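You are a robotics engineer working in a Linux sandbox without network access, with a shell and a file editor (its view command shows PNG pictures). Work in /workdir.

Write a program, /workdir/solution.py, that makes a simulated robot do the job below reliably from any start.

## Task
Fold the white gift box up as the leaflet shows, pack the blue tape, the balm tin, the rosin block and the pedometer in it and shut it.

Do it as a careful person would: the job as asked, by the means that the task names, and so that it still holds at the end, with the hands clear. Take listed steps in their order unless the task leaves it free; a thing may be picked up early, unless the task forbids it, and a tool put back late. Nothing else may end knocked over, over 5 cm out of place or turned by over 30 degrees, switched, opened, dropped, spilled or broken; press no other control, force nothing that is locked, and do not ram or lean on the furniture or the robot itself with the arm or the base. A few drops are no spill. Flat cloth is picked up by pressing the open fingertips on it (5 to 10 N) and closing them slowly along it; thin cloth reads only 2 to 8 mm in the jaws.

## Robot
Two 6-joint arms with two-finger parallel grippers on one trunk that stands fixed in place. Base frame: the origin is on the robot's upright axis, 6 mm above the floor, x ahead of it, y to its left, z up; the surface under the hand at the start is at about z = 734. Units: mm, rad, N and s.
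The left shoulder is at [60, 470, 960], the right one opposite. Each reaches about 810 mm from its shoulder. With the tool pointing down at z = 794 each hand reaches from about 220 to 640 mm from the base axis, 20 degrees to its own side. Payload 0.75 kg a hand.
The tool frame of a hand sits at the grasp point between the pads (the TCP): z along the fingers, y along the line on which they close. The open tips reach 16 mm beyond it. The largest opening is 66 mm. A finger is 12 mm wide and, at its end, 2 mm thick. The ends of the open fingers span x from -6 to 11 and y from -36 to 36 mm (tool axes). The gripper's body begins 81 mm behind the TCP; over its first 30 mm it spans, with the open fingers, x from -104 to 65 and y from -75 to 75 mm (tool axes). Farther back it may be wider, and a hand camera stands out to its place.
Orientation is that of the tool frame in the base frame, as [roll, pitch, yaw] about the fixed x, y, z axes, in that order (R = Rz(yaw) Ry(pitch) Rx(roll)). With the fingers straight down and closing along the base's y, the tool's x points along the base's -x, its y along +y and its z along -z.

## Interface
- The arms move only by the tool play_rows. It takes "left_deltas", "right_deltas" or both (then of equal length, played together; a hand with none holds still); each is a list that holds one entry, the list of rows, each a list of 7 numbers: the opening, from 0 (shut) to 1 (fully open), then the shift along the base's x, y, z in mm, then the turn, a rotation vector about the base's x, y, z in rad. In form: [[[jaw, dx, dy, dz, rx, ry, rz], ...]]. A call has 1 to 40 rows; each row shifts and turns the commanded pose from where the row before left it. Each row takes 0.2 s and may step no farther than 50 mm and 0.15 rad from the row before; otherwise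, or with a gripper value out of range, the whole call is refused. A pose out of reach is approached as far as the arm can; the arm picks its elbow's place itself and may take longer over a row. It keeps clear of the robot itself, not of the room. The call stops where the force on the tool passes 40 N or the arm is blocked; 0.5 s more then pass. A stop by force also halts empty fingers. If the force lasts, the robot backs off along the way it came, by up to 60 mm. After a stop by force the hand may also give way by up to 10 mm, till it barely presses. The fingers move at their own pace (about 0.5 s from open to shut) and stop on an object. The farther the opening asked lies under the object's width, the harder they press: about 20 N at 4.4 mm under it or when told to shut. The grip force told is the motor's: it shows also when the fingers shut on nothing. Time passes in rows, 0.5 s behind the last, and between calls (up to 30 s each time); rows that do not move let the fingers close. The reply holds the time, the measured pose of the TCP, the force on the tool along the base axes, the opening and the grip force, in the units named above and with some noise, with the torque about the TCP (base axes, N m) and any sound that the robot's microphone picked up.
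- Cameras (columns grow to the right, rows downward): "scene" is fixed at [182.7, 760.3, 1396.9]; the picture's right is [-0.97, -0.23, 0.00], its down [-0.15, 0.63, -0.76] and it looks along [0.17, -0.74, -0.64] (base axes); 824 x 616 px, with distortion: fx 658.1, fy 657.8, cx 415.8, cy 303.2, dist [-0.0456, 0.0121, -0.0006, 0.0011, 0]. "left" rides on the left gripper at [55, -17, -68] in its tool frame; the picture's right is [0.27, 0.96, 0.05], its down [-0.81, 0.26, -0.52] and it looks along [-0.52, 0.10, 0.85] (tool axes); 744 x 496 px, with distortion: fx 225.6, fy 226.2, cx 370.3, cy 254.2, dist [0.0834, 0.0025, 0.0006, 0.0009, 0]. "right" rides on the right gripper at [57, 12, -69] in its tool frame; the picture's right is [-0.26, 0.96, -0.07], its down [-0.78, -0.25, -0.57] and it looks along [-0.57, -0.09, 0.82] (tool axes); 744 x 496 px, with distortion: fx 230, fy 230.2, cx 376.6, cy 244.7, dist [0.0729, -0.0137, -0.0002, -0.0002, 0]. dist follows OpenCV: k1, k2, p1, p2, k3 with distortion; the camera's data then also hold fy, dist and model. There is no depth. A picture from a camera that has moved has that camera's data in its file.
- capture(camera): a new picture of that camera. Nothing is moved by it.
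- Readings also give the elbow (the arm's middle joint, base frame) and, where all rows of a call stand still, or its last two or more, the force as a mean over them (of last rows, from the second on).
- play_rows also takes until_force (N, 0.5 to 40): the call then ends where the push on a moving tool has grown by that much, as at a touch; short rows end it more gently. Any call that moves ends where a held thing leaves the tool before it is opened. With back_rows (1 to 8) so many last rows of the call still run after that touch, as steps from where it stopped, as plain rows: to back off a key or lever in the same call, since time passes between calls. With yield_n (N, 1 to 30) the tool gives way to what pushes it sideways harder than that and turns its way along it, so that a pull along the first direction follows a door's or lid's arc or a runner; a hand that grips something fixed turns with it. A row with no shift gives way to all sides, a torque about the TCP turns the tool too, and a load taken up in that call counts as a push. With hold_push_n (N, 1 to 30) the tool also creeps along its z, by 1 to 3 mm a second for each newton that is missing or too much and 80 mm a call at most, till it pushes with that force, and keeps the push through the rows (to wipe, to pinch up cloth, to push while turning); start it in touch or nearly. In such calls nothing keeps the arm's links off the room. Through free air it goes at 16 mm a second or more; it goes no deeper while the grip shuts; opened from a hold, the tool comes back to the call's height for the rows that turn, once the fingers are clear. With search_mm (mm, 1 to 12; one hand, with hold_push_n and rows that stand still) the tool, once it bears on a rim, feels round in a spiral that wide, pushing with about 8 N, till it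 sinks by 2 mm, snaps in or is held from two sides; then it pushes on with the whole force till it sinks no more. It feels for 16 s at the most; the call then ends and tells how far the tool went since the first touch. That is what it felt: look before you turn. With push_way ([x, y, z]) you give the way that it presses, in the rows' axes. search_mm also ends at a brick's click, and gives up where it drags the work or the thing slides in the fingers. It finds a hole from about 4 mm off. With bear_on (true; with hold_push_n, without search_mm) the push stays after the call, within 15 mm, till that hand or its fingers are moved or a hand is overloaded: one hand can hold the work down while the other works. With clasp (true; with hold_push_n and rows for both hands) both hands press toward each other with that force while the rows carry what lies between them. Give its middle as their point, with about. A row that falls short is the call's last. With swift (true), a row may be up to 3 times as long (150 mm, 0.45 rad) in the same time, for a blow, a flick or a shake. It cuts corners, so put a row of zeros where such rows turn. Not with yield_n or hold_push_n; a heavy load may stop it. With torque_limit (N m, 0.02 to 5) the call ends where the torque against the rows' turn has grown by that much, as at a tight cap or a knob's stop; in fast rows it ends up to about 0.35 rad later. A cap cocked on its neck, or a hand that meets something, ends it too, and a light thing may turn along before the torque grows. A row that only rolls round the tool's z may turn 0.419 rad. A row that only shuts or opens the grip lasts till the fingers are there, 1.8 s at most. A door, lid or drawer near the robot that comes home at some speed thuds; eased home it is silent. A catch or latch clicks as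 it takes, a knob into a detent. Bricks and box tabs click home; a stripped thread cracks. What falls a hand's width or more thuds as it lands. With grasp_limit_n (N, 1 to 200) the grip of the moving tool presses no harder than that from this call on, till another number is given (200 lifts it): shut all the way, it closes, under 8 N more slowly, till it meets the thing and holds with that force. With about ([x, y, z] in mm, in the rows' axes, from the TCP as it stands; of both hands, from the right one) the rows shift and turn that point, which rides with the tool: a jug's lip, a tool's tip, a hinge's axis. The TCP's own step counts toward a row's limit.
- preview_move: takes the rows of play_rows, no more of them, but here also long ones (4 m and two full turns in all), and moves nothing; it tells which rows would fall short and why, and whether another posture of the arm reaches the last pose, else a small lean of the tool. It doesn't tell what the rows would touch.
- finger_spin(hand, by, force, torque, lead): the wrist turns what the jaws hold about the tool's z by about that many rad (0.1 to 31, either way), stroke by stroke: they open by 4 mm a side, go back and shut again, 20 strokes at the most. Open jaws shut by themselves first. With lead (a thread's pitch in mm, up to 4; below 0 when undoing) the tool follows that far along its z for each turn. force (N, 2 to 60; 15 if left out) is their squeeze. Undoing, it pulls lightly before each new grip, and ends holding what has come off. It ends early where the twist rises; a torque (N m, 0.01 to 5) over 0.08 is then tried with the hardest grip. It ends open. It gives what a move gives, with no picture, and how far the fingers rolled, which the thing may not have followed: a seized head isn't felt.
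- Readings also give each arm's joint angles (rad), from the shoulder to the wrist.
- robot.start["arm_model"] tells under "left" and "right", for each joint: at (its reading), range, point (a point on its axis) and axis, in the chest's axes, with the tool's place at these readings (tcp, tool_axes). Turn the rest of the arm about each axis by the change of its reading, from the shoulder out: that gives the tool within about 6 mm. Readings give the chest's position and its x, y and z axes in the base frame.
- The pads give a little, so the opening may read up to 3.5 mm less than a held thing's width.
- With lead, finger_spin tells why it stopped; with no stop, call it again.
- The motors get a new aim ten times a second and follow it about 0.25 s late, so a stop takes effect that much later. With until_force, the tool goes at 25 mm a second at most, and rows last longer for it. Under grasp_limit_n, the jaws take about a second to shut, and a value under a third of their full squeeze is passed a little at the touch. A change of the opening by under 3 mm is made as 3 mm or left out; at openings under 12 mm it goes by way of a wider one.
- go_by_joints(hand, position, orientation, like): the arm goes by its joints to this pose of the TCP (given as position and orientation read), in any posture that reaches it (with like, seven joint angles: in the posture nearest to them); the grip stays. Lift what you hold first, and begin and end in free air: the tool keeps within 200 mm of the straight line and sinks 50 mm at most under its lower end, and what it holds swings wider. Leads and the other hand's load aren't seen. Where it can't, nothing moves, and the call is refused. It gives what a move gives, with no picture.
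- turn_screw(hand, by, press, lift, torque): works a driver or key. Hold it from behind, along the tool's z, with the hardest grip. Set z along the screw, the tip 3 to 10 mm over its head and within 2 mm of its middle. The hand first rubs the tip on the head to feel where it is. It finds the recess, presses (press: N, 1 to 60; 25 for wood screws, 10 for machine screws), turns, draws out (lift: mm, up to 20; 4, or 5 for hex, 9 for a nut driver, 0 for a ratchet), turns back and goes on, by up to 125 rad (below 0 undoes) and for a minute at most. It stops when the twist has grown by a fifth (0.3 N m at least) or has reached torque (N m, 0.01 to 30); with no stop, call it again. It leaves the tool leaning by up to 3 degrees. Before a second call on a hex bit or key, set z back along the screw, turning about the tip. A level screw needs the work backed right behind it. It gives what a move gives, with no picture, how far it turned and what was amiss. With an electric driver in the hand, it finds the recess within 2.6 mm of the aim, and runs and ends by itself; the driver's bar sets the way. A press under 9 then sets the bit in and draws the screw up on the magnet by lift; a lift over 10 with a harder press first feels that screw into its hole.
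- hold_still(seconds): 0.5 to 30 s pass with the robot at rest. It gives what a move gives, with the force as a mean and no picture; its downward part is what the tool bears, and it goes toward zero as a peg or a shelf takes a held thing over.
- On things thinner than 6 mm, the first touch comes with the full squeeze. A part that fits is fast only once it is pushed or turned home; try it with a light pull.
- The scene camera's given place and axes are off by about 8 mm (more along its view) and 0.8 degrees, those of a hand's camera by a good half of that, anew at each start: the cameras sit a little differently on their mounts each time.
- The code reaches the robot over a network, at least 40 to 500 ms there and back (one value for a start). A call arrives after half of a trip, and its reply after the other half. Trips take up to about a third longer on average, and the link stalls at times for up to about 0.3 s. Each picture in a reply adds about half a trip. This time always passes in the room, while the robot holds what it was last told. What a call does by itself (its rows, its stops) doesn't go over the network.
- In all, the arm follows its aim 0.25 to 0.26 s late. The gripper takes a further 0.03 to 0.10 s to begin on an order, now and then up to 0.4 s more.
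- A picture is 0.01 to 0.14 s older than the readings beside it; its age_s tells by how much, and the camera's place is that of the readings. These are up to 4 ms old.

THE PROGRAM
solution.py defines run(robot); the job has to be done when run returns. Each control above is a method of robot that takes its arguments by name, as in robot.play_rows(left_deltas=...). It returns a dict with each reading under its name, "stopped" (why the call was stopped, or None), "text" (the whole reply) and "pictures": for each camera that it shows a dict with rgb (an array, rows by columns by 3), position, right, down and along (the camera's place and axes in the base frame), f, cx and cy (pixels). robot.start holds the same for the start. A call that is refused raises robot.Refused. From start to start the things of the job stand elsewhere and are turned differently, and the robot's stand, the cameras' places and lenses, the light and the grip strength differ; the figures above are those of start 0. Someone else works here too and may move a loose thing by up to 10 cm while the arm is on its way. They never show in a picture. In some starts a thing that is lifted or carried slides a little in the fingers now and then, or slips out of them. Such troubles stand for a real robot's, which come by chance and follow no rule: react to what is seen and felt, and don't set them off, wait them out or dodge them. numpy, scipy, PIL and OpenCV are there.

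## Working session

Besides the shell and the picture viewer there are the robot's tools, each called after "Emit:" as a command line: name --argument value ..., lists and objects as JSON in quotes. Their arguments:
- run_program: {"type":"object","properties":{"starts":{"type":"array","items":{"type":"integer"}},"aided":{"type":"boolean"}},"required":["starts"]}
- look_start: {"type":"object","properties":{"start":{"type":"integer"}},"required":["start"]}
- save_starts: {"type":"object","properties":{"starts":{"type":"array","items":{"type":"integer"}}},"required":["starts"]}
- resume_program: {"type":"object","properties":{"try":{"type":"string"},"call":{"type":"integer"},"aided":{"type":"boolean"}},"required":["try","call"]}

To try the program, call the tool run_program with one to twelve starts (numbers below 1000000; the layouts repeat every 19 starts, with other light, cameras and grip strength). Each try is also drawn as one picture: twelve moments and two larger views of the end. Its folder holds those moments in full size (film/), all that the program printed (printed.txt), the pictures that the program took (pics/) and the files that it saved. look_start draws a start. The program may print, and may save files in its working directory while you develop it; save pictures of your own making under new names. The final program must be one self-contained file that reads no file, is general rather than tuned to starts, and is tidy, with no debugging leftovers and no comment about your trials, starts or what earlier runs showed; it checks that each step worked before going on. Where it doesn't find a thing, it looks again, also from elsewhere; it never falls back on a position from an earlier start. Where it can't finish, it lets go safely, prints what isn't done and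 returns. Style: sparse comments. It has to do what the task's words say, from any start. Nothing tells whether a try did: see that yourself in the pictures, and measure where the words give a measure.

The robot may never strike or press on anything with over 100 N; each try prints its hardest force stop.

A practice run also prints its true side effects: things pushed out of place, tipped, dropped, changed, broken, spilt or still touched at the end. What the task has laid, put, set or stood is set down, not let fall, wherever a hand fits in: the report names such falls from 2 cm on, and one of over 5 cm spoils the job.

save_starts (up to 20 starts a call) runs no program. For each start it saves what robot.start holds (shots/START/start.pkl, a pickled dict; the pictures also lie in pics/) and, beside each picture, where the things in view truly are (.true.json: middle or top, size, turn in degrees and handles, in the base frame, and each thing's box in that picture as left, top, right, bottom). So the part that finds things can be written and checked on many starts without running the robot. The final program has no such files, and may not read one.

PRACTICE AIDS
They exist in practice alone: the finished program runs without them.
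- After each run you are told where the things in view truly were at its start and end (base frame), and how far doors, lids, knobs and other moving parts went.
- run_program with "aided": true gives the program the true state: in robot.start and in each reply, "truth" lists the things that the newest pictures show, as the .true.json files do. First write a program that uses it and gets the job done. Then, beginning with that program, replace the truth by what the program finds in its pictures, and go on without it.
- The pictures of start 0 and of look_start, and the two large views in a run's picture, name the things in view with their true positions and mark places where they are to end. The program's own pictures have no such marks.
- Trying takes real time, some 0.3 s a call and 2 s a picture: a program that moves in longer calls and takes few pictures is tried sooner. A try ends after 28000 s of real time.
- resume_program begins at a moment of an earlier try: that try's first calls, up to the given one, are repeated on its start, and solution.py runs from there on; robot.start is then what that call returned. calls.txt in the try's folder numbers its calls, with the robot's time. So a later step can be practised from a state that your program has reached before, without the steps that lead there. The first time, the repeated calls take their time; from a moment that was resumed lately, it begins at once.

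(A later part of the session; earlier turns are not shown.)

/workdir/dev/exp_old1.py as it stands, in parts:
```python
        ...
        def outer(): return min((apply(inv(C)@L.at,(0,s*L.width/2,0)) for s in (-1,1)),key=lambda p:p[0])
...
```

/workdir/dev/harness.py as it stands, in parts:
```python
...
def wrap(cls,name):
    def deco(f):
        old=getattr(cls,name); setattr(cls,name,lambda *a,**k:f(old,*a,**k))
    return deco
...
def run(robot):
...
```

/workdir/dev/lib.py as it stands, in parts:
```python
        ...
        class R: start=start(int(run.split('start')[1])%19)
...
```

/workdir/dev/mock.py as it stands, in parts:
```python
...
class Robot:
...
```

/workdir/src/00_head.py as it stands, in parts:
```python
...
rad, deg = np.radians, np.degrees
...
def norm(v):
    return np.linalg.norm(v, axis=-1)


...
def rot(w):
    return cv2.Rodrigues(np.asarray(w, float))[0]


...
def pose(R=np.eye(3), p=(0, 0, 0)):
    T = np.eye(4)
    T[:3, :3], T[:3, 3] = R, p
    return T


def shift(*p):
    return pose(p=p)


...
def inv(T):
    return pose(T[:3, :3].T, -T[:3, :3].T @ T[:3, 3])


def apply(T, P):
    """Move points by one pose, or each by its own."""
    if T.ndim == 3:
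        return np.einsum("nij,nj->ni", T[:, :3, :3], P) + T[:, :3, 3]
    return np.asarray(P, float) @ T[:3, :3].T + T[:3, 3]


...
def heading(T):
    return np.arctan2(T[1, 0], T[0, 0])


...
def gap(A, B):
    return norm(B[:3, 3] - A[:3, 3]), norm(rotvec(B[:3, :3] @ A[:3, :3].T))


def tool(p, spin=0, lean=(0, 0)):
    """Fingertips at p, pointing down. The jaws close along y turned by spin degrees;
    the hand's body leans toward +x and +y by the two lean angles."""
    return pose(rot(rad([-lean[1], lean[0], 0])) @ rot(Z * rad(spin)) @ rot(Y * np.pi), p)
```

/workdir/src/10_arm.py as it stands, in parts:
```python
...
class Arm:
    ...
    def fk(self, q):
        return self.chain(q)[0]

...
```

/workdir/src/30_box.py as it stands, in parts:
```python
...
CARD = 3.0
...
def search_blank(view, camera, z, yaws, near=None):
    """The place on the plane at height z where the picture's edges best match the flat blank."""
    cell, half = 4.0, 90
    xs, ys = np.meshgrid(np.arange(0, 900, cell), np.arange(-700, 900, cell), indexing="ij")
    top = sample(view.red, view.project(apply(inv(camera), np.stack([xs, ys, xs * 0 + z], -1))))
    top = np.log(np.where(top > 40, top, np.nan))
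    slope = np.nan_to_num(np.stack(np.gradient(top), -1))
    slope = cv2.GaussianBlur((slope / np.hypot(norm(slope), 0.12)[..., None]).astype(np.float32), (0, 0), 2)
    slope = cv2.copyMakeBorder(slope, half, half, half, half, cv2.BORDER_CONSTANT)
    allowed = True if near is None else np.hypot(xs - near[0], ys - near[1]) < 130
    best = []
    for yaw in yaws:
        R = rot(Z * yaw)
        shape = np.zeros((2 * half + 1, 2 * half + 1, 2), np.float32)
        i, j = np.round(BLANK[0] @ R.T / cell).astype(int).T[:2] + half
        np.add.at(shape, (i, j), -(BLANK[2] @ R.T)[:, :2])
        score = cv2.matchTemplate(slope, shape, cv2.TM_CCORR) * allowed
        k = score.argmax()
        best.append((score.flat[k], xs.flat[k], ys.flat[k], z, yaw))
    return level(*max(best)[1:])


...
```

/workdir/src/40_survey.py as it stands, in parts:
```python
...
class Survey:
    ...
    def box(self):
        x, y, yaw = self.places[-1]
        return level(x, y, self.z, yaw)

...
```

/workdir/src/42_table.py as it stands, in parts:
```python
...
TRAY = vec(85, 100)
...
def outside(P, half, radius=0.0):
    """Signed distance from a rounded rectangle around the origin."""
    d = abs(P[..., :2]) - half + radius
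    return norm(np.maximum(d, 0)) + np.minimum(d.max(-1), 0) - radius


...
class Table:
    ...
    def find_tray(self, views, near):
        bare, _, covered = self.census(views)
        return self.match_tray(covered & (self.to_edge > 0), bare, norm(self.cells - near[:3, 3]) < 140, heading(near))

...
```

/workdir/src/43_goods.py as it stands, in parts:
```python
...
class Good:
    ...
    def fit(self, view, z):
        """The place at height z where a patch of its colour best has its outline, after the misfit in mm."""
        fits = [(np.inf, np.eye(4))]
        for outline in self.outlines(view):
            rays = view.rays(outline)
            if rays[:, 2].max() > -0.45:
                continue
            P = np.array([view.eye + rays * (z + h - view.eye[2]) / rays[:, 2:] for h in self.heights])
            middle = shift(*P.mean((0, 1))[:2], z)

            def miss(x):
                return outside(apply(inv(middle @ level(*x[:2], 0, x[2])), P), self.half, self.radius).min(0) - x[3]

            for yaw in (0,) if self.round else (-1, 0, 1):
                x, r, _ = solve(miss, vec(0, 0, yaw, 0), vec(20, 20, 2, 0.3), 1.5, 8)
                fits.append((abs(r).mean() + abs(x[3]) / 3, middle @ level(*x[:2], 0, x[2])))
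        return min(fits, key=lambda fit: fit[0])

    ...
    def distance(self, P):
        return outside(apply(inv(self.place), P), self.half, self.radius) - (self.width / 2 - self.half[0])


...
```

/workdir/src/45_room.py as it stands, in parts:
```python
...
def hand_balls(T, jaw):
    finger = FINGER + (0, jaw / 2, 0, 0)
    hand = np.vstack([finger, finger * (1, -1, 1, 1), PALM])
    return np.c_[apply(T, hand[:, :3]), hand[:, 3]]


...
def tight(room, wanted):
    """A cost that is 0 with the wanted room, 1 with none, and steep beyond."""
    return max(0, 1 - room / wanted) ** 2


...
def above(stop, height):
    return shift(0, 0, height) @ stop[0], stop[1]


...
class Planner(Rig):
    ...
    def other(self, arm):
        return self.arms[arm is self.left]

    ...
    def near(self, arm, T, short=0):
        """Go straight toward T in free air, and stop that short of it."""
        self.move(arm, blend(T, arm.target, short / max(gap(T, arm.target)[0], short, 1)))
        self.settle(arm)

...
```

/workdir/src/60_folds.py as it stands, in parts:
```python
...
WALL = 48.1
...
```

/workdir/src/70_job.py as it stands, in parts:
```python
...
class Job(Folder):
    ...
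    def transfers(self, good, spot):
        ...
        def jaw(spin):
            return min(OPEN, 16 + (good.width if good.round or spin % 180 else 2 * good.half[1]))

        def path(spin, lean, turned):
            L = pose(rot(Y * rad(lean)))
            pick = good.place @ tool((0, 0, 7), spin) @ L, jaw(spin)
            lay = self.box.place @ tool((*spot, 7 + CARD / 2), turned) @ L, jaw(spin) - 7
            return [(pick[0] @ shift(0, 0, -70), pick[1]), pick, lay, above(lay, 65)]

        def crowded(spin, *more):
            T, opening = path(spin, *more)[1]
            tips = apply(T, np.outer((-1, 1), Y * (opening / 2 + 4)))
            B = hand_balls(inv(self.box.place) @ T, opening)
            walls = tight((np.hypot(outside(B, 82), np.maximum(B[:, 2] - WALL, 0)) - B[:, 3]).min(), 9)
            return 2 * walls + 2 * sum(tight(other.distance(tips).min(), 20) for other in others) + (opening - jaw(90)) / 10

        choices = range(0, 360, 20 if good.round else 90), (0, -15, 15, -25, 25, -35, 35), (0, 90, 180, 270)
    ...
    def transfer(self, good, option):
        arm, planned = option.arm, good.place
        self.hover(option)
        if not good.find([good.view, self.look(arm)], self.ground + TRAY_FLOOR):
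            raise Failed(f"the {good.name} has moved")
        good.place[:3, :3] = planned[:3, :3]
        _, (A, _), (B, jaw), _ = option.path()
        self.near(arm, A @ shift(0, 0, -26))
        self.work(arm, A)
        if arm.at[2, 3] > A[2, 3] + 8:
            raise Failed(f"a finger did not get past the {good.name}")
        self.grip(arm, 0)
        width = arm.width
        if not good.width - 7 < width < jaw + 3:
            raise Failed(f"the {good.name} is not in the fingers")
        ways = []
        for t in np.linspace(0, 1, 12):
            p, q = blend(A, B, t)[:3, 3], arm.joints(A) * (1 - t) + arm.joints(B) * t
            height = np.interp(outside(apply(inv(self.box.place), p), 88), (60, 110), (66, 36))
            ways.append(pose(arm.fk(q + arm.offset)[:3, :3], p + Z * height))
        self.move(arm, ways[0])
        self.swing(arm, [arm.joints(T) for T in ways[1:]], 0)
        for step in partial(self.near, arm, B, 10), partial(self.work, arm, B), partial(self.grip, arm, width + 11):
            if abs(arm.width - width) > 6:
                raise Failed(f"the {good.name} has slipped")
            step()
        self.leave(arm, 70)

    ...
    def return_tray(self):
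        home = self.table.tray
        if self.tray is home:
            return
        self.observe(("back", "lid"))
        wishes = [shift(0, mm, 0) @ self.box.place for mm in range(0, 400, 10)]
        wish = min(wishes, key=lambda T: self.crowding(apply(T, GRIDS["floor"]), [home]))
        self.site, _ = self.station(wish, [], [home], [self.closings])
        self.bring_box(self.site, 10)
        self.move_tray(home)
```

```bash
cd /workdir && cat src/42_table.py src/45_room.py src/50_eyes.py
```

```text
# ---------------------------------------------------------------- the table

TRAY = vec(85, 100)
TRAY_FLOOR = 4.0
TRUNK_X, TRUNK_Z = 180, 833


def outside(P, half, radius=0.0):
    """Signed distance from a rounded rectangle around the origin."""
    d = abs(P[..., :2]) - half + radius
    return norm(np.maximum(d, 0)) + np.minimum(d.max(-1), 0) - radius


def rim(half, radius, z, spacing=4.0):
    """Points around a rounded rectangle, with the directions along it and outward."""
    turns = [(k + t) * np.pi / 2 for k in range(4) for t in np.linspace(1e-3, 1 - 1e-3, int(radius / spacing) + 2)]
    out = np.c_[np.cos(turns), np.sin(turns)]
    corners = np.insert(np.sign(out) * (half - radius) + out * radius, 2, z, 1)
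    P, along = edge_points(zip(corners, np.roll(corners, -1, 0)), spacing)
    return P, along, np.cross(along, Z)


def largest(mask):
    labels, _ = ndimage.label(mask)
    return labels == np.bincount(labels.ravel(), minlength=2)[1:].argmax() + 1


class Table:
    """A map of the table top from many pictures: where it is bare, and where the tray and the leaflet stand."""

    CELL, CORNER, SIZE = 5.0, vec(60, -700), (170, 300)

    def __init__(self, views, blank, shoulder):
        self.z = blank[2, 3] - CARD / 2
        self.cells = cells = np.insert(np.moveaxis(np.indices(self.SIZE), 0, -1) * self.CELL + self.CORNER, 2, self.z, -1)
        bare, white, covered = self.census(views)
        under = cKDTree(Box(blank).balls()[:, :3]).query(cells)[0] < 22
        self.tray = self.match_tray(covered & ~under, bare, norm(cells - shoulder) < 750, 0)
        if self.tray is not None:
            under |= outside(apply(inv(self.tray), cells), TRAY) < 14
        hull = cv2.convexHull(cv2.findNonZero(largest(bare | under).astype(np.uint8) * bare))
        top = cv2.fillConvexPoly(np.zeros(self.SIZE, np.uint8), hull, 1) > 0
        taken = ndimage.binary_opening(top & ~bare & ~under, iterations=2)
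        self.to_edge, self.to_things = self.depth(ndimage.binary_erosion(top)) + self.CELL, self.depth(~taken)
        self.leaflet = self.leaning_sheet(cells[largest(taken & white)])

    def depth(self, mask):
        return (ndimage.distance_transform_edt(mask) - ndimage.distance_transform_edt(~mask)) * self.CELL

    def read(self, field, P):
        return ndimage.map_coordinates(field, ((P[:, :2] - self.CORNER) / self.CELL).T, order=1, mode="nearest")

    def shows_in(self, view):
        """The pixels where there is nothing but the table behind the box."""
        rows, columns = np.indices(view.light.shape)[:, 4::8, 4::8]
        rays = view.rays(np.stack([columns, rows], -1))
        P = view.eye + rays * (self.z - view.eye[2]) / np.minimum(rays[:, 2:], -0.01)
        room = self.read(np.minimum(self.to_edge - 30, self.to_things), P).reshape(rows.shape)
        return cv2.resize(room, view.light.shape[::-1]) > 5

    def census(self, views):
        green, white, seen = np.zeros((3, *self.SIZE))
        for view in views:
            steep = unit(view.eye - self.cells)[..., 2] > 0.3
            lit = view.light > 0.65 * np.median(view.light[view.table])
            green += view.at(ndimage.binary_erosion(view.table & lit), self.cells) * steep
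            white += view.at(view.white & lit, self.cells) * steep
            seen += (view.at(view.light, self.cells) > 0) * steep
        bare = ndimage.median_filter(green > 0.25 * white, 3)
        return bare, white > 0, ~bare & (seen > 0) & (self.cells[..., 0] > TRUNK_X)

    def find_tray(self, views, near):
        bare, _, covered = self.census(views)
        return self.match_tray(covered & (self.to_edge > 0), bare, norm(self.cells - near[:3, 3]) < 140, heading(near))

    def match_tray(self, covered, bare, allowed, about):
        """Where a covered patch of the tray's size has bare table around it."""
        around = np.insert(np.moveaxis(np.indices((65, 65)) - 32, 0, -1) * self.CELL, 2, 0, -1)
        covered, best = covered.astype(np.float32), []
        for yaw in about + rad(np.arange(-90, 90, 2)):
            d = outside(around @ rot(Z * yaw), TRAY, 12)
            inner, ring = d < 0, (d > 0) & (d < 25)
            score = cv2.filter2D(covered, -1, inner / inner.sum()) + cv2.filter2D(bare - covered, -1, ring / ring.sum())
            cell = np.unravel_index((score * allowed).argmax(), self.SIZE)
            best.append((score[cell], *(np.multiply(cell, self.CELL) + self.CORNER), self.z, yaw))
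        return level(*max(best)[1:]) if max(best)[0] > 1.25 else None

    def leaning_sheet(self, foot):
        """Balls on a sheet that leans back from the near edge of its footprint."""
        if len(foot) < 200:
            return np.zeros((0, 4))
        depths = np.array([foot @ rot(Z * yaw)[0] for yaw in rad(np.arange(-44, 45, 2))])
        depths -= np.percentile(depths, 1, axis=1)[:, None]
        depth = depths[(depths < 12).sum(1).argmax()]
        return np.insert(foot + np.outer(depth * 1.8, Z), 3, 4, 1)[depth < 160][::7]



# ---------------------------------------------------------------- planning

# Balls (x, y, z, radius) that cover a hand and one finger, measured from the fingertips.
PALM = np.array([(x, y, -104, 17) for x in (-14, 14) for y in (-62, -31, 0, 31, 62)] + [
    (56, 0, -98, 20), (-86, 0, -133, 29), (-50, 0, -128, 24), (0, 0, -140, 36), (0, 0, -180, 34), (0, 0, -216, 40)], float)
FINGER = np.array([(0, 2, -7, 6), (0, 5, -19, 9), (-9, 7, -34, 9), (9, 7, -34, 9), (-15, 11, -52, 12),
                   (15, 11, -52, 12), (-19, 15, -74, 15), (19, 15, -74, 15)], float)


def hand_balls(T, jaw):
    finger = FINGER + (0, jaw / 2, 0, 0)
    hand = np.vstack([finger, finger * (1, -1, 1, 1), PALM])
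    return np.c_[apply(T, hand[:, :3]), hand[:, 3]]


def balls(arm, q, jaw):
    T, _, points = arm.chain(q + arm.offset)
    forearm = [np.r_[points[3] + (points[2] - points[3]) * t, 36] for t in (0.2, 0.4, 0.6, 0.8)]
    return np.vstack([hand_balls(T, jaw), forearm])


def clearance(A, B):
    return (cdist(A[:, :3], B[:, :3]) - A[:, 3:] - B[:, 3]).min() if len(B) else 999.0


def tight(room, wanted):
    """A cost that is 0 with the wanted room, 1 with none, and steep beyond."""
    return max(0, 1 - room / wanted) ** 2


def sum_below(terms, limit):
    total = 0
    for term in terms:
        total += term
        if total >= limit:
            break
    return total


def above(stop, height):
    return shift(0, 0, height) @ stop[0], stop[1]


class Option:
    """One way for an arm to do a stroke. path() gives its (pose, jaw, force) stops, and actions between them."""

    def __init__(self, arm, path, cost, step=4, avoid=(), upright=1.0, smooth=True):
        self.arm, self.path, self.step, self.avoid = arm, path, step, avoid
        self.stops = [stop for stop in path() if not callable(stop)]
        self.q = np.array([arm.joints(stop[0]) for stop in self.stops])
        margin, turns = arm.margin(self.q), abs(np.diff(self.q, axis=0)).max(initial=0)
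        self.cost = cost + tight(margin, 0.16) + 200 * max(0, -margin) + 4 * smooth * max(0, turns - 0.7) ** 2
        self.cost += max(0, abs(self.q[:, 3]).max() - 1.3) + upright * np.mean([1 + s[0][2, 2] for s in self.stops])


def options(arm, path, *choices, cost=lambda *choice: 0, **traits):
    return [Option(arm, partial(path, *choice), cost(*choice), **traits) for choice in product(*choices)]


class Planner(Rig):
    """Chooses postures and free paths that keep clear of the robot, the room and the box."""

    def __init__(self, robot):
        super().__init__(robot)
        self.box, self.ground, self.things = None, 750.0, np.zeros((0, 4))

    def other(self, arm):
        return self.arms[arm is self.left]

    def body(self, arm):
        return balls(arm, arm.q, arm.width)

    def room(self, B):
        trunk = np.maximum(B[:, 0] - TRUNK_X, B[:, 2] - TRUNK_Z) - B[:, 3]
        table = (B[:, 2] - B[:, 3] - self.ground)[B[:, 3] > 15]
        bases = np.array([np.r_[arm.shoulder - Z * 90, 135] for arm in self.arms])
        return min(trunk.min(), table.min() + 8, clearance(B, self.things), clearance(B, bases))

    def rate(self, options, keep=30):
        """The best of the options, with the cost of nearness to the room added."""
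        best = sorted(options, key=lambda o: o.cost)[:2 * keep]
        for option in best:
            option.balls = np.vstack([balls(option.arm, q, stop[1]) for q, stop in zip(option.q, option.stops)])
            option.cost += 2 * tight(self.room(option.balls), 16)
            option.cost += tight(clearance(option.balls[option.balls[:, 3] > 8], option.avoid), 16)
        return sorted(best, key=lambda o: o.cost)[:keep]

    def choose(self, *lists, limit=4):
        choice, cost = self.weigh(*lists)
        if cost > limit:
            raise Failed("there is no room for the hands")
        return choice

    def route(self, arm, T, jaw):
        """Joint waypoints to T through free air, or None."""
        q, other = arm.joints(T), self.body(self.other(arm))
        card = self.box.balls() if self.box else np.zeros((0, 4))

        def room(q):
            B = balls(arm, q, max(jaw, arm.jaw))
            return min(self.room(B), clearance(B, other), clearance(B, card), B[0, 2] - self.ground, 20)

        def over(T, height, back):
            away = unit((arm.shoulder - T[:3, 3]) * (0.3, 1, 0)) * back
            q = arm.joints(shift(*away[:2], max(0, self.ground + height - T[2, 3])) @ T)
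            return np.clip(q, *arm.limits.T)

        if clearance(balls(arm, q, jaw), other) < 0:
            return None
        needed, best = min(room(arm.goal), room(q)) - 3, (-np.inf, None)
        for back, height in product((0, 50, 110, 170), (0, 70, 110, 160, 220, 290)):
            ways = [arm.goal, over(arm.target, height, back), over(T, height, back), q]
            free = min(room(a + (b - a) * t) for a, b in zip(ways, ways[1:])
                       for t in np.linspace(0, 1, int((abs(b - a) * (25, 25, 20, 8, 10, 5)).max()) + 2))
            best = max(best, (free, ways[1:]), key=lambda b: b[0])
            if free >= needed:
                break
        return best[1] if best[0] >= min(needed, 2) else None

    def goto(self, arm, T, jaw):
        other = self.other(arm)
        ways = self.route(arm, T, jaw)
        if not other.busy and (not ways or clearance(balls(arm, ways[-1], jaw), self.body(other)) < 25):
            self.swing(other, self.route(other, other.rest, other.jaw) or [other.goal], other.jaw)
            ways = self.route(arm, T, jaw)
        if not ways:
            raise Failed(f"the {arm.name} hand has no free way")
        self.swing(arm, ways, jaw)

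    def weigh(self, *lists):
        """The best option of one list, or the best pair from two lists for the two arms, and its cost."""
        cost, choice = np.inf, None
        for some in sorted(product(*map(self.rate, lists)), key=lambda some: sum(o.cost for o in some)):
            total = sum(o.cost for o in some)
            if total >= cost:
                break
            total += tight(clearance(some[0].balls, some[1].balls), 16) if len(some) > 1 else 0
            if total < cost:
                cost, choice = total, some
        return choice, cost

    def near(self, arm, T, short=0):
        """Go straight toward T in free air, and stop that short of it."""
        self.move(arm, blend(T, arm.target, short / max(gap(T, arm.target)[0], short, 1)))
        self.settle(arm)

    def leave(self, arm, height=60):
        self.work(arm, shift(0, 0, height) @ arm.target, step=12)
        self.release(arm)

    def release(self, arm):
        arm.busy = False
        self.sync(arm)

    def park(self, arm):
        self.goto(arm, arm.rest, OPEN)

    def let_go(self):
        """Set down what a hand carries, and lift both hands clear."""
        for arm in self.arms:
            if arm.busy:
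                if arm.jaw == 0 and arm.width > 15:
                    with suppress(Failed, self.robot.Refused):
                        self.work(arm, shift(0, 0, self.ground + 11 - arm.at[2, 3]) @ arm.at)
                with suppress(Failed, self.robot.Refused):
                    self.work(arm, (arm.at, arm.width + 12 * (arm.width > 1)), grasp_limit_n=200)
                    self.work(arm, shift(0, 0, max(5, self.ground + 75 - arm.at[2, 3])) @ arm.at, step=8)
                self.release(arm)

    @contextmanager
    def trial(self):
        try:
            yield
        except (Failed, self.robot.Refused):
            self.let_go()


# ---------------------------------------------------------------- looking

SPINS = (0, -45, 45, -90, 90, -135, 135)
LEANS = [(0, 0), *product((20, 35, 50), (0, -50, 50))]


def leaning(arm, p, spin, lean, swing):
    """Fingertips at p, with the hand leaning toward its shoulder, or by the swing to one side of it."""
    x, y, _ = arm.shoulder - p
    return level(*p, np.arctan2(y, x) + rad(swing)) @ tool((0, 0, 0), 180 + spin - swing, (lean, 0))


def standing(arm, p, spin, lean):
    T = leaning(arm, p, spin, *lean)
    return T @ shift(*-lowest_corner(T)), 0


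class Observer(Planner):
    """Calibrates the robot on the flat blank and keeps track of the box, the tray and the goods."""

    def __init__(self, robot):
        super().__init__(robot)
        self.survey, self.table, self.goods = Survey(self), None, all_goods()
        self.rng = np.random.default_rng(0)

    def picture(self, arm=None):
        name = arm.name if arm else "scene"
        return View(self.robot.capture(camera=name)["pictures"][name], arm)

    def look(self, arm):
        return self.survey.calibrated(self.picture(arm))

    def adopt_survey(self):
        self.box, self.ground = Box(self.survey.box), self.survey.z - CARD / 2

    def overviews(self, arm, x=340):
        for y, spin in ((120, 30), (300, -30)):
            self.goto(arm, tool((x, y * arm.side, 1020), spin * arm.side), OPEN)
            yield self.picture(arm)

    def find_blank(self):
        def views():
            yield self.picture()
            yield self.picture(self.left)
            for arm in self.arms:
                yield from self.overviews(arm)
                yield self.picture()

        self.survey.forget()
        for view in views():
            camera = self.survey.camera(view.arm)
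            guess = search_blank(view, camera, self.survey.z, rad(np.arange(-180, 180, 4)))
            if found := fit_blank(view, inv(camera) @ guess):
                self.survey.new_place(camera @ found[0])
                self.survey.add(view, *found)
                return self.adopt_survey()
        raise Failed("the flat box was not found")

    def sight_blank(self, view):
        camera, box = self.survey.camera(view.arm), self.survey.box
        found = fit_blank(view, inv(camera) @ box)
        if not found:
            guess = search_blank(view, camera, self.survey.z, heading(box) + rad(np.arange(-30, 31, 3)), box[:2, 3])
            found = fit_blank(view, inv(camera) @ guess)
        if found:
            self.survey.add(view, *found)
            self.adopt_survey()
        return bool(found)

    def viewpoints(self, arm, count):
        """Varied postures from which the hand's camera sees much of the blank."""
        rng, postures = self.rng, []
        for _ in range(3000):
            p = apply(self.survey.box, rng.uniform((-90, -260, 60), (50, 200, 170)))
            T = tool(p, rng.uniform(-180, 180), rng.uniform(-32, 32, 2))
            q, body = arm.joints(T), apply(T, (-20, 0, -110))
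            rays = unit(apply(inv(T @ arm.bracket) @ self.survey.box, BLANK[0][::8]))
            seen = (abs(rays[:, 0]) < 1.3 * rays[:, 2]) & (abs(rays[:, 1] / rays[:, 2] + 0.45) < 0.5)
            if (arm.margin(q) > 0.12 and abs(q[3]) < 1.3 and seen.mean() > 0.45
                    and apply(inv(self.survey.box), body)[0] < 90 and self.room(balls(arm, q, OPEN)) > 35):
                postures.append(q)
        if len(postures) < count:
            raise Failed(f"the flat box is out of the {arm.name} hand's sight")
        postures = np.array(postures)
        chosen = [postures[norm(postures - np.median(postures, 0)).argmin()]]
        while len(chosen) < count:
            chosen.append(postures[norm((postures[:, None] - chosen) * [3, 3, 2, 2, 1.5, 0.8]).min(1).argmax()])
        return [arm.fk(q + arm.offset) for q in chosen[:1] + sorted(chosen[1:], key=lambda q: q[5])]

    def touch(self, arm):
        """Lower the shut fingertips until they rest on the blank, which tells how long the fingers are."""
        def path(x, y, spin, lean):
            stop = standing(arm, apply(self.box.place, (x, y, CARD / 2)), spin, lean)
            return [above(stop, 70), stop]

        option, = self.choose(options(arm, path, (0, -40), (0, -50, 50, -110, 110, -160), (0,), LEANS))
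        hover, (T, _) = option.stops
        self.goto(arm, *hover)
        self.near(arm, T, 18)
        reached = [np.inf, arm.at[2, 3]]
        for height in np.arange(12, -29, -4):
            q = arm.q
            self.work(arm, shift(0, 0, height) @ T, step=2)
            reached.append(arm.at[2, 3])
            if reached[-3] - reached[-1] < 2.5:
                self.survey.touches[arm] = q
                self.survey.adjust()
                self.adopt_survey()
                return self.leave(arm, 90)
        raise Failed("the fingertips did not meet the card")

    def survey_from(self, arm, count):
        views = []
        self.park(self.other(arm))
        for _ in range(3):
            for T in self.viewpoints(arm, count):
                self.goto(arm, T, OPEN)
                if self.sight_blank(view := self.picture(arm)):
                    views.append(view)
                if len(views) == count:
                    return views
        raise Failed(f"the {arm.name} hand's camera does not find the flat box")

    def calibrate_arms(self):
        """Start afresh if the sightings disagree, as they do when the blank is moved meanwhile."""
        for _ in range(3):
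            with self.trial():
                views = self.survey_from(self.left, 5) + self.survey_from(self.right, 6) + self.survey_from(self.left, 2)
                for arm in self.arms:
                    self.touch(arm)
                if self.survey.sound:
                    return views
            self.find_blank()
        raise Failed("the cameras and joints could not be calibrated")

    def map_table(self):
        views = self.calibrate_arms()
        for x in (340, 410, 290):
            views += [view for arm in self.arms for view in self.overviews(arm, x)]
            self.table = Table(map(self.survey.calibrated, views), self.box.place, self.right.shoulder)
            self.things, self.tray = self.table.leaflet, self.table.tray
            if self.tray is not None:
                return
        raise Failed("the tray was not found")

    def watch(self, arm, place, distance, leans, spin=0, again=0):
        """Point the hand's camera at a place from a distance, turned another way each time it looks again."""
        def path(spin, lean):
            T = pose(rot(rad([-lean[1], lean[0], 0])) @ place[:3, :3], place[:3, 3]) @ tool((0, 0, 0), spin)
            return [(T @ shift(0, 0, -distance - 20 * again) @ inv(arm.gaze), OPEN)]

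        spin += (0, 150, -60, -150)[again] * arm.side
        option, = self.choose(options(arm, path, spin + vec(0, -20, 20, -45, 45), leans, upright=0,
                                      cost=lambda turned, lean: ((turned - spin) / 70) ** 2 + norm(vec(*lean) - leans[0]) / 80))
        self.goto(arm, *option.stops[0])

    def observe(self, names=()):
        """See where the box is and how far the named creases are folded."""
        for again in range(3):
            place = self.box.place
            with suppress(Failed):
                self.watch(self.right, place @ shift(0, 20, 20), 340, [*product((-18, -5), (-35, -25, -45))], 0, again)
                self.watch(self.left, place @ shift(0, 70, 50), 320, [*product((15, 0), (22, 10, 34))], 180, again)
            tracker = Tracker([self.look(arm) for arm in self.arms], self.table, self.box, names)
            if box := tracker.search(0.86 - 0.04 * again):
                hidden = {"left front ear": 88, "right front ear": 88} if box.angles["inner"] > 30 else {}
                self.box = box.folded(**hidden)
                return
        raise Failed("the box was lost from sight")

    def glance(self, arm):
        """Follow a small shift of the box."""
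        if not (box := Tracker([self.look(arm)], self.table, self.box).follow()):
            raise Failed("the box has moved")
        self.box = box

    def views_of(self, place):
        for again in range(4):
            with suppress(Failed):
                self.watch(self.right, place, 290, [*product((-10, 0, -25), np.roll((0, -30, 15, -15), -again))], 0, again)
                yield self.look(self.right)

    def find_tray(self):
        views = []
        for view in self.views_of(self.tray):
            views.append(view)
            if (tray := self.table.find_tray(views, self.tray)) is not None:
                self.tray = tray
                return
        raise Failed("the tray was not found")

    def find_goods(self, wanted, *places):
        """Look until the wanted goods are seen, and note the other loose ones that show."""
        z, views = self.ground + TRAY_FLOOR, []
        for place in places:
            for view in self.views_of(place):
                views = views[-1:] + [view]
                seen = [good for good in self.goods if not good.packed and good.find([view], z)]
                wanted = [good for good in wanted if good not in seen and not good.find(views, z)]
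                if not wanted:
                    return
        raise Failed(f"the {wanted[0].name} was not found")
```

```bash
cd /workdir && dev/p <<'E'
sub('src/43_goods.py', '''            middle = shift(*P.mean((0, 1))[:2], z)
''', '''            if min(cv2.minAreaRect(np.float32(P[-1, :, :2]))[1]) < 25:
                continue
            middle = shift(*P.mean((0, 1))[:2], z)
''')
sub('src/70_job.py', '''        def path(spin, lean, turned):
            L = pose(rot(Y * rad(lean)))
            pick = good.place @ tool((0, 0, 7), spin) @ L, jaw(spin)
            lay = self.box.place @ tool((*spot, 7 + CARD / 2), turned) @ L, jaw(spin) - 7
            return [(pick[0] @ shift(0, 0, -70), pick[1]), pick, lay, above(lay, 65)]

        def crowded(spin, *more):
            T, opening = path(spin, *more)[1]
            tips = apply(T, np.outer((-1, 1), Y * (opening / 2 + 4)))
            B = hand_balls(inv(self.box.place) @ T, opening)
            walls = tight((np.hypot(outside(B, 82), np.maximum(B[:, 2] - WALL, 0)) - B[:, 3]).min(), 9)
            return 2 * walls + 2 * sum(tight(other.distance(tips).min(), 20) for other in others) + (opening - jaw(90)) / 10
''', '''        def tips(spin):
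            return apply(good.place @ tool((0, 0, 0), spin), np.outer((-1, 1), Y * (jaw(spin) / 2 + 4)))

        def at_rim(spin):
            beyond = outside(apply(inv(self.tray), tips(spin)), TRAY)
            return beyond.max() > -10 and beyond.min() < 5

        def path(spin, lean, turned):
            L, height = pose(rot(Y * rad(lean))), 7 + at_rim(spin) * (2 + abs(lean) / 10)
            pick = good.place @ tool((0, 0, height), spin) @ L, jaw(spin)
            lay = self.box.place @ tool((*spot, height + CARD / 2), turned) @ L, jaw(spin) - 7
            return [(pick[0] @ shift(0, 0, -70), pick[1]), pick, lay, above(lay, 65)]

        def crowded(spin, *more):
            T, opening = path(spin, *more)[1]
            B = hand_balls(inv(self.box.place) @ T, opening)
            walls = tight((np.hypot(outside(B, 82), np.maximum(B[:, 2] - WALL, 0)) - B[:, 3]).min(), 9)
            neighbours = sum(tight(other.distance(tips(spin)).min(), 20) for other in others)
            return 2 * (walls + neighbours) + 0.5 * at_rim(spin) + (opening - jaw(90)) / 10
''', '''            height = np.interp(outside(apply(inv(self.box.place), p), 88), (60, 110), (66, 36))
            ways.append(pose(arm.fk(q + arm.offset)[:3, :3], p + Z * height))
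''', '''            R = arm.fk(q + arm.offset)[:3, :3]
            height, tilt = np.interp(outside(apply(inv(self.box.place), p), 88), (60, 110), (66, 36)), norm(R[:2] @ A[2, :3])
            ways.append(pose(R, p + Z * (height + 35 * tilt)))
''')
E
cat tmp/s21.py; cat tmp/s22.py; time python3 dev/mock.py 103 | tail -30
```

```text
import glob,re,sys,numpy as np
# motion of goods still on the tray, between first sight and their own pick
for f in sorted(sum([glob.glob(f'/workdir/runs/{p}*/log.txt') for p in sys.argv[1:]],[])):
    G={};o=''
    for l in open(f):
        m=re.search(r'#(\d+) +(blue tape|balm tin|rosin block|pedometer) .* (\d+,-?\d+),7\d\d,(-?\d+)',l)
        if m:
            p=np.array(eval(m[3]+','+m[4]))
            if m[2] in G and 4<abs(p-G[m[2]])[:2].max()<105: o+=f' #{m[1]} {m[2][:4]}{p-G[m[2]]}'
            G[m[2]]=p
    if o: print(f[14:25],re.sub(r' +',' ',o)[:230])
exec(open('/workdir/dev/lib.py').read())
run='085_start90'; j=load_ck(f'/workdir/runs/{run}/ck_633.pkl'); g=j.goods[0]; ims=[]
fs=sorted(glob.glob(f'/workdir/runs/{run}/pics/6[5-9]*_right.png'))
for f in fs:
    v=run_view(run,f,j)
    if v.eye[2]<950: continue
    m,T=g.fit(v,j.ground+TRAY_FLOOR)
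    if abs(T[0,3]-303)<4:
        im=picture(v,1.5); allo=list(g.outlines(v))
        for o in allo:
            g.outlines=lambda v:[o]; m,T=g.fit(v,j.ground+TRAY_FLOOR); print(f[-13:],round(m,2),T[:3,3])
            if m<3: cv2.polylines(im,[np.int32(o*1.5)],True,(255,0,0))
        del g.outlines; sheet([im],1); break
103: [382,80,11 c3.7] [382,70,11 c3.5] holds start start fold fold fold fold start roll roll roll roll FAIL #515 fold_front:1877>fold:1869 Failed('the inner would not fold') calls 515
real	0m36.316s
user	0m35.691s
sys	0m0.128s
```

```bash
cd /workdir && cat dev/build.py; ls runs | tail -15; ls runs/085_start94 | head -50; grep -n "ck\|STAGE\|stage" runs/085_start94/log.txt | tail -30
```

```text
import sys, glob, base64, zlib, os
a=sys.argv[1:]
src=''.join(open(f).read() for f in sorted(glob.glob('/workdir/src/*.py')))
if a[:1]!=['final']:
    o=dict(x.split('=') for x in a); st='None'
    if 'from' in o:
        run,n=o['from'].split(':'); st=repr(base64.b64encode(open(f'/workdir/runs/{run}/ck_{n}.pkl','rb').read())); print('resume',f'runs/{run}','call',n)
    src+=f'\nSTATE={st}\nOPT={o!r}\n'+open('/workdir/dev/harness.py').read()
    if 'exp' in o: src+=open('/workdir/dev/exp.py').read()
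compile(src,'solution.py','exec')
open('/workdir/solution.py','w').write(src)
082_start70
083_start70
084_start66
085_start77
085_start78
085_start80
085_start81
085_start84
085_start86
085_start87
085_start88
085_start90
085_start91
085_start92
085_start94
calls.txt
ck_139.pkl
ck_163.pkl
ck_189.pkl
ck_211.pkl
ck_234.pkl
ck_255.pkl
ck_274.pkl
ck_293.pkl
ck_314.pkl
ck_339.pkl
ck_365.pkl
ck_384.pkl
ck_405.pkl
ck_427.pkl
ck_454.pkl
ck_473.pkl
ck_498.pkl
ck_525.pkl
ck_555.pkl
ck_562.pkl
ck_586.pkl
ck_612.pkl
ck_633.pkl
ck_657.pkl
ck_678.pkl
ck_703.pkl
data.pkl
film
film.png
log.txt
pics
printed.txt
solution.py
190:#359    [ heard: click, click ]
196:#370 ######## fold_back
334:#560 ######## pack
335:#562     rosin block 1 494,-140,71 h0 499,-139,763,-109,0
340:#569     rosin block 1 494,-140,71 h0 499,-139,763,-109,0
345:#571     rosin block 2 495,-139,71 h0 499,-139,763,-109,0
358:#586     rosin block 1 430,61,-71 h0 433,62,762,-72,0
373:#599 trial > pack > transfer
```

```bash
cd /workdir && cat dev/mock.py; sed -n 334,440p runs/085_start94/log.txt | cut -c1-150
```

```text
"""dry run of the planning on a kinematic robot: mock.py START... (layouts from truth; table maps from tmp/tables/S.pkl if there)"""
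import os; os.environ['OMP_NUM_THREADS']=os.environ['OPENBLAS_NUM_THREADS']='1'
import pickle, numpy as np, sys, io, contextlib, glob, multiprocessing as mp, zlib
def one(s):
    os.makedirs(f'/workdir/tmp/mock/{s}',exist_ok=True); os.chdir(f'/workdir/tmp/mock/{s}')
    G={'__name__':'sol','MOCK':1,'STATE':None,'OPT':{},'S':s}
    exec(open('/workdir/dev/lib.py').read(),G); exec(open('/workdir/dev/harness.py').read(),G)
    o=io.StringIO()
    with contextlib.redirect_stdout(o): exec('''
tr=truth(S); at=lambda n,z:level(*tr[n]['centre'][:2],z,rad(tr[n]['yaw'])); z=tr['white gift box']['centre'][2]
class Robot:
    Refused=RuntimeError; start=start(S)
    def rep(s,**k):
        r=dict(s.start)
        for a in JOB[0].arms:
            T=a.fk(a.goal)@shift(0,0,-16); r[a.name+'_position']=T[:3,3].tolist(); r[a.name+'_orientation']=Rotation.from_matrix(T[:3,:3]).as_euler('xyz').tolist(); r[a.name+'_width']=max(a.jaw,2,HELD[0]*(a.name=='right'))
        return r
    play_rows=go_by_joints=capture=hold_still=rep
HELD=[0]; Survey.sound=True
def find_blank(j): j.survey.new_place(at('white gift box',z)); j.survey.z=z; j.survey.misses=np.zeros(1); j.adopt_survey()
def map_table(j):
    j.calibrate_arms()
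    for a in j.arms: list(j.overviews(a))
    j.table=table_of(S); j.things,j.tray=j.table.leaflet,j.table.tray
    for g in j.goods: g.on=inv(j.tray)@at(g.name,z+2.5)
def find_goods(j,goods,*places):
    next(j.views_of(places[0]))
    for g in goods:
        if g.on is not None: g.place=j.tray@g.on
@wrap(Job,'transfer')
def _(old,j,g,o):
    HELD[0]=g.width; old(j,g,o); HELD[0]=0; g.on=None; g.place=shift(*o.stops[2][0][:2,3],z)
Observer.find_blank,Observer.map_table,Observer.find_goods=find_blank,map_table,find_goods
Observer.look=Observer.picture=Observer.touch=lambda *a:1; Observer.sight_blank=lambda *a:1; Observer.find_tray=lambda j:next(j.views_of(j.tray)); Good.find=lambda g,*a:True
run(Robot())''',G)
    return f'{s}: {o.getvalue().strip()} calls {G["JOB"][0].robot.n}'
with mp.Pool(2,maxtasksperchild=1) as p:
    for r in p.imap(one,map(int,sys.argv[1:])): print(r,flush=True)
#560 ######## pack
#562     rosin block 1 494,-140,71 h0 499,-139,763,-109,0
#562     balm tin 1 433,-267,0 h0 439,-265,763,-167,0
#562     blue tape 1 491,-286,0 h0 496,-283,763,-49,0
#562     pedometer 1 571,-208,62 h0 578,-207,762,-117,0
#567 see (405,17,18) Ls=90 Rs=89 Lf=90 Rf=90 Lb=86 Rb=89 F=90 T=79 I=100 B=26 lid=11 Lw=89 Rw=89 flap=70 | err [1.1 0. ] 0.2 Rf-3 I-3 q 430 380 468
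#569     rosin block 1 494,-140,71 h0 499,-139,763,-109,0
#569     balm tin 1 434,-266,0 h0 439,-265,763,-167,0
#569     blue tape 1 491,-285,0 h0 496,-283,763,-49,0
#569     pedometer 1 572,-208,62 h0 578,-207,762,-117,0
#569 ===== transfers cost 0.19 | r j1 0.15 room 46 [270,-35,0]
#571     rosin block 2 495,-139,71 h0 499,-139,763,-109,0
#572         r(23,-167,30.6)e(1,1,-0)w61F(-0,1,-0)15
#573         r(34,-177,10.9)e(0,0,1)w61F(2,0,-2)15
#574         r(36,-176,11.1)e(2,1,2)w47F(1,0,-1)9
#575         r(35,-178,58.3)e(1,-1,-0)w45F(1,1,-0)8
#576         r(36,36,75.9)e(1,1,1)w45F(1,0,-1)21
#577         r(34,37,21.5)e(-1,2,3)w45F(5,0,-3)20
#578         r(35,35,20.6)e(0,0,2)w45F(1,-0,-1)17
#579         r(36,36,21.1)e(1,1,3)w45F(0,-0,-1)9
#580         r(36,35,18.6)e(1,-0,0)w45F(-2,0,0)13
#581         r(37,36,13.4)e(2,1,5)w45F(0,0,-2)18
#582         r(37,34,11.8)e(2,-1,3)w59F(-1,0,-1)23
#583         r(36,34,76.4)e(1,-1,-3)w59F(-3,-0,2)9
#586     rosin block 1 430,61,-71 h0 433,62,762,-72,0
#586     balm tin 1 False 450,-271,763,-163,0
#586     blue tape 1 False 511,-289,763,-43,0
#586     pedometer 1 577,-207,69 h0 582,-206,762,-113,0
#591 see (405,17,18) Ls=90 Rs=89 Lf=90 Rf=90 Lb=86 Rb=89 F=90 T=79 I=100 B=26 lid=11 Lw=89 Rw=89 flap=70 | err [1.1 0.2] 0.2 I-3 q 419 362 460
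#593     balm tin 1 444,-273,-0 h0 450,-271,763,-163,0
#593     blue tape 1 506,-291,-0 h0 511,-289,763,-43,0
#593     pedometer 1 576,-208,67 h0 582,-206,762,-113,0
#593 ===== transfers cost 0.03 | r j1 0.21 room 78 [0,-15,0]
#595     balm tin 2 445,-272,0 h0 450,-271,763,-163,0
#596         r(-64,-285,32.4)e(-2,-1,-2)w66F(-1,0,3)12
#597         r(-63,-286,34.9)e(-0,-1,0)w66F(-0,1,-0)7
#598         r(-57,-287,7.5)e(-0,0,-2)w66F(-1,1,3)12
#599         r(-53,-287,8.9)e(3,-0,-1)w3F(-4,4,3)11
#599 >> !#599 the balm tin is not in the fingers!
#599 trial > pack > transfer
#600         r(-53,-287,7.2)e(0,-0,-2)w15F(-1,0,3)10
#601         r(-54,-288,74.4)e(-0,-0,1)w15F(0,1,-1)9
#604     balm tin 1 False 484,-250,763,-134,0
#604     blue tape 1 False 533,-250,763,-30,0
#604     pedometer 1 564,-166,80 h0 569,-165,762,-101,0
#604     balm tin 1 False 484,-250,763,-134,0
#606     balm tin 1 False 484,-250,763,-134,0
#606     blue tape 1 False 533,-250,763,-30,0
#606     pedometer 1 False 569,-165,762,-101,0
#606     balm tin 2 False 484,-250,763,-134,0
#608     balm tin 1 False 484,-250,763,-134,0
#608     blue tape 1 False 533,-250,763,-30,0
#608     pedometer 1 False 569,-165,762,-101,0
#608     balm tin 2 False 484,-250,763,-134,0
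#610     balm tin 1 False 484,-250,763,-134,0
#610     blue tape 1 False 533,-250,763,-30,0
#610     pedometer 1 False 569,-165,762,-101,0
#610     balm tin 2 False 484,-250,763,-134,0
#612     balm tin 1 479,-252,0 h0 484,-250,763,-134,0
#612     blue tape 1 528,-252,0 h0 533,-250,763,-30,0
#612     pedometer 1 564,-166,78 h0 569,-165,762,-101,0
#617 see (405,17,18) Ls=90 Rs=89 Lf=90 Rf=90 Lb=86 Rb=89 F=90 T=79 I=100 B=25 lid=11 Lw=89 Rw=89 flap=70 | err [0.9 0.1] 0.2 Rf-3 I-3 q 412 364 452
#619     balm tin 1 479,-251,0 h0 484,-250,763,-134,0
#619     blue tape 1 528,-252,0 h0 533,-250,763,-30,0
#619     pedometer 1 564,-166,78 h0 569,-165,762,-101,0
#619 ===== transfers cost 0.03 | r j1 0.21 room 78 [0,-15,0]
#621     balm tin 2 479,-251,0 h0 484,-250,763,-134,0
#622         r(-24,-275,33.8)e(-1,-0,-1)w66F(-1,0,1)12
#623         r(-17,-276,9.3)e(-0,1,-0)w66F(-0,-1,0)11
#624         r(-15,-277,10.7)e(2,1,1)w47F(-1,1,-0)13
#625         r(-17,-278,44.7)e(-0,-1,-1)w47F(-1,-0,1)9
#626         r(-35,36,75.4)e(-0,1,1)w47F(1,1,-1)24
#627         r(-35,36,18.0)e(0,1,-0)w47F(1,1,-1)5
#628         r(-35,35,9.8)e(0,0,1)w47F(1,1,-2)7
#629         r(-36,34,7.5)e(-1,-1,-2)w58F(-1,0,1)14
#630         r(-36,36,76.9)e(-1,1,-2)w58F(0,-1,2)8
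#633     balm tin 1 364,41,0 h0 368,42,762,-114,0
#633     blue tape 1 False 535,-246,763,-31,0
#633     pedometer 1 567,-163,80 h0 572,-162,762,-101,0
#638 see (404,18,18) Ls=90 Rs=89 Lf=90 Rf=90 Lb=84 Rb=89 F=90 T=79 I=100 B=25 lid=11 Lw=89 Rw=89 flap=70 | err [1.2 0.5] 0.2 Rf-3 I-3 q 397 367 433
#640     blue tape 1 531,-247,0 h0 535,-246,763,-31,0
#640     pedometer 1 566,-164,78 h0 572,-162,762,-101,0
#640 ===== transfers cost 0.03 | r j1 0.17 room 78 [0,-15,0]
#642     blue tape 2 530,-247,0 h0 535,-246,763,-31,0
#643         r(28,-289,35.0)e(-1,-1,0)w61F(0,-1,-0)15
#644         r(35,-291,9.7)e(-0,-0,0)w61F(-0,-0,0)15
#645         r(37,-291,9.8)e(1,-1,0)w44F(-1,2,0)9
#646         r(36,-292,45.8)e(0,-1,0)w44F(0,2,-1)9
#647         r(34,-32,74.7)e(-1,1,0)w44F(-1,-1,1)24
#648         r(34,-32,17.1)e(-1,1,-1)w44F(-0,-0,1)6
#649         r(35,-33,16.8)e(-0,0,-2)w44F(-1,-1,1)19
#650         r(37,-32,21.5)e(2,1,3)w44F(1,1,-2)10
#651         r(36,-32,19.5)e(1,1,1)w44F(0,-0,-1)26
#652         r(34,-34,9.2)e(-1,-1,1)w44F(1,1,-1)12
#653         r(34,-34,9.4)e(-1,-1,0)w54F(0,1,-0)7
#654         r(35,-35,77.7)e(0,-2,-2)w55F(-1,1,1)8
#657     blue tape 1 450,-6,-0 h0 454,-6,762,-12,0
#657     pedometer 1 566,-163,80 h0 572,-162,762,-101,0
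#662 see (406,15,18) Ls=90 Rs=89 Lf=90 Rf=90 Lb=84 Rb=89 F=90 T=79 I=100 B=25 lid=10 Lw=89 Rw=89 flap=70 | err [0.9 0. ] 0.2 Rf-3 I-3 q 404 377 445
#664     pedometer 1 566,-163,78 h0 572,-162,762,-101,0
#664 ===== transfers cost 0.03 | r j1 0.21 room 63 [90,15,180]
#666     pedometer 2 566,-164,79 h0 572,-162,762,-101,0
#667         r(90,-216,35.6)e(-1,0,1)w56F(0,0,-1)21
#668         r(97,-219,10.4)e(0,-0,1)w56F(0,0,-1)21
#669         r(98,-219,10.4)e(2,0,1)w39F(-0,0,-0)18
#670         r(95,-220,42.4)e(-1,-1,-3)w39F(-1,-0,2)9
#671         r(-35,-33,73.9)e(-0,-0,-1)w39F(0,-1,1)21
```

```bash
cd /workdir && cat tmp/s23.py; grep -n "click" dev/harness.py src/60_folds.py | head
```

```text
exec(open('/workdir/dev/lib.py').read())
import sys
for d in sorted(glob.glob('/workdir/runs/085_*')+glob.glob('/workdir/runs/079_*')):
    run=d.split('/')[-1]
    if run=='079_start71': continue
    cks=sorted(glob.glob(d+'/ck_*.pkl'),key=lambda s:int(s.split('_')[-1][:-4])); j=[x for x in map(load_ck,cks[-6:]) if x.stage=='pack'][-1]
    o=''; n=0
    for f in sorted(glob.glob(d+'/pics/*_right.png'),key=lambda s:-int(s.split('/')[-1].split('_')[0]))[:32]:
        dd=json.load(open(f[:-3]+'json')); e=np.array(dd['position'])
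        if abs(norm(e-j.tray[:3,3])-290)>12: continue
        v=run_view(run,f,j); g=v.camera@inv(j.right.bracket)@j.right.gaze
        if norm(apply(inv(g),j.tray[:3,3])[:2])>40: continue
        T=j.table.find_tray([v],j.tray); n+=1
        o+=' None' if T is None else f' ({T[0,3]-j.tray[0,3]:.0f},{T[1,3]-j.tray[1,3]:.0f},{deg(heading(inv(j.tray)@T)):.0f})'
        if n==4: break
    print(run,o)
src/60_folds.py:215:        """Raise the front wall, bend it over between the fingers, and squeeze until its tabs click."""
src/60_folds.py:224:                clicks = self.clicks
src/60_folds.py:226:                    if self.clicks < clicks + 2:
```

```bash
cd /workdir && dev/p <<'E'
sub('src/42_table.py', '''norm(cells - shoulder) < 750, 0)''', '''norm(cells - shoulder) < 750, rad(range(-90, 90, 2)))''',
'''        return self.match_tray(covered & (self.to_edge > 0), bare, norm(self.cells - near[:3, 3]) < 140, heading(near))

    def match_tray(self, covered, bare, allowed, about):''', '''        yaws = heading(near) + rad(range(-50, 51, 2))
        return self.match_tray(covered & (self.to_edge > 0), bare, norm(self.cells - near[:3, 3]) < 140, yaws)

    def match_tray(self, covered, bare, allowed, yaws):''',
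'''        for yaw in about + rad(np.arange(-90, 90, 2)):''', '''        for yaw in yaws:''')
sub('src/70_job.py', '''        home = self.table.tray
        if self.tray is home:
            return
''', '''        """Put the tray back if it was moved aside, or has been nudged far."""
        home = self.table.tray
        if self.tray is home:
            with suppress(Failed):
                self.find_tray()
            mm, angle = gap(self.tray, home)
            if max(mm, 90 * angle) < 36:
                return
''')
sub('dev/mock.py', '''run(Robot())''', '''@wrap(Job,'fold_front')
def _(old,j):
    j.clicks=2; old(j)
run(Robot())''')
E
time python3 dev/mock.py 103 104| tail -30; time python3 tmp/s23.py
```

```text
103: [382,80,11 c3.7] [382,70,11 c3.5] holds start start fold fold fold fold start roll [420,45,12 c3.4] pinch fold fold [420,45,15 c2.1] raise(2.1) [410,25,20 c1.4] pinch bend bend bend trans trans trans trans closi DONE calls 596
104: [372,100,11 c7.1] [382,70,11 c3.0] pinch holds(27.4) holds start start fold fold fold fold start roll [430,35,9 c3.2] pinch fold fold [440,35,12 c2.1] raise(2.1) [390,45,23 c1.1] pinch bend bend bend trans trans trans trans [420,45,14 c0.6] pinch pinch closi DONE calls 624
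079_start57  (5,0,0) (5,0,0) None None
079_start60  (10,-5,4) (5,-5,0) (5,-5,0) (5,-5,0)
079_start62  (0,5,-0) (0,5,-0) (0,0,-0) (0,0,-0)
079_start63  (0,-5,0) (0,-5,0) (0,-5,0) (0,-5,0)
079_start64  (5,0,2) (5,5,2) (5,0,2) (5,0,4)
079_start66  (0,0,0) (0,0,0) (0,0,0) (0,0,0)
079_start67  (0,5,8) (5,5,2) (5,5,2) (5,0,2)
079_start70  (10,-5,-2) (5,0,-2) (5,0,-2) (5,0,-2)
079_start72  (0,-5,18) (0,-5,18) (0,-5,18) None
079_start74  (-5,0,0) (-5,0,0) (-5,0,0) (-5,0,0)
079_start75  (0,-5,-0) (0,-5,-0) (0,-5,-0) (0,-5,-0)
085_start77  (10,0,-4) (10,0,-4) (5,0,-4) (10,0,-6)
085_start78  (10,0,-4) (10,0,-4) (10,0,-4) (10,0,-4)
085_start80  (0,10,6) (10,5,-2) (5,5,0) (5,5,0)
085_start81  (10,0,-10) (10,0,-10) (10,5,-10) (10,0,-10)
085_start84  (5,0,-2) (5,-5,-2) (0,0,-2) (0,-5,-2)
085_start86  (5,5,-0) (5,5,-0) (5,10,-0) (0,0,2)
085_start87  (20,0,-8) (20,-5,-8) (15,-10,-8) (15,-10,-6)
085_start88  (5,-10,-6) (0,-10,-6) (0,-10,-6) (5,-10,-6)
085_start90  (5,-5,0) (5,-5,0) (5,-5,0) (5,-5,0)
085_start91  (-5,0,0) (-5,0,0) (-5,0,0) (-5,0,0)
085_start92  (-5,-5,0) (0,-5,0) (-5,-5,0) (-5,-5,0)
085_start94  (10,40,16) (10,40,16) (5,35,16) (5,35,16)
real	0m59.781s
user	1m50.923s
sys	0m0.131s

real	0m38.278s
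user	0m37.809s
sys	0m0.225s
```

```bash
cd /workdir && python3 dev/build.py from=085_start94:562
```

```text
resume runs/085_start94 call 562
```

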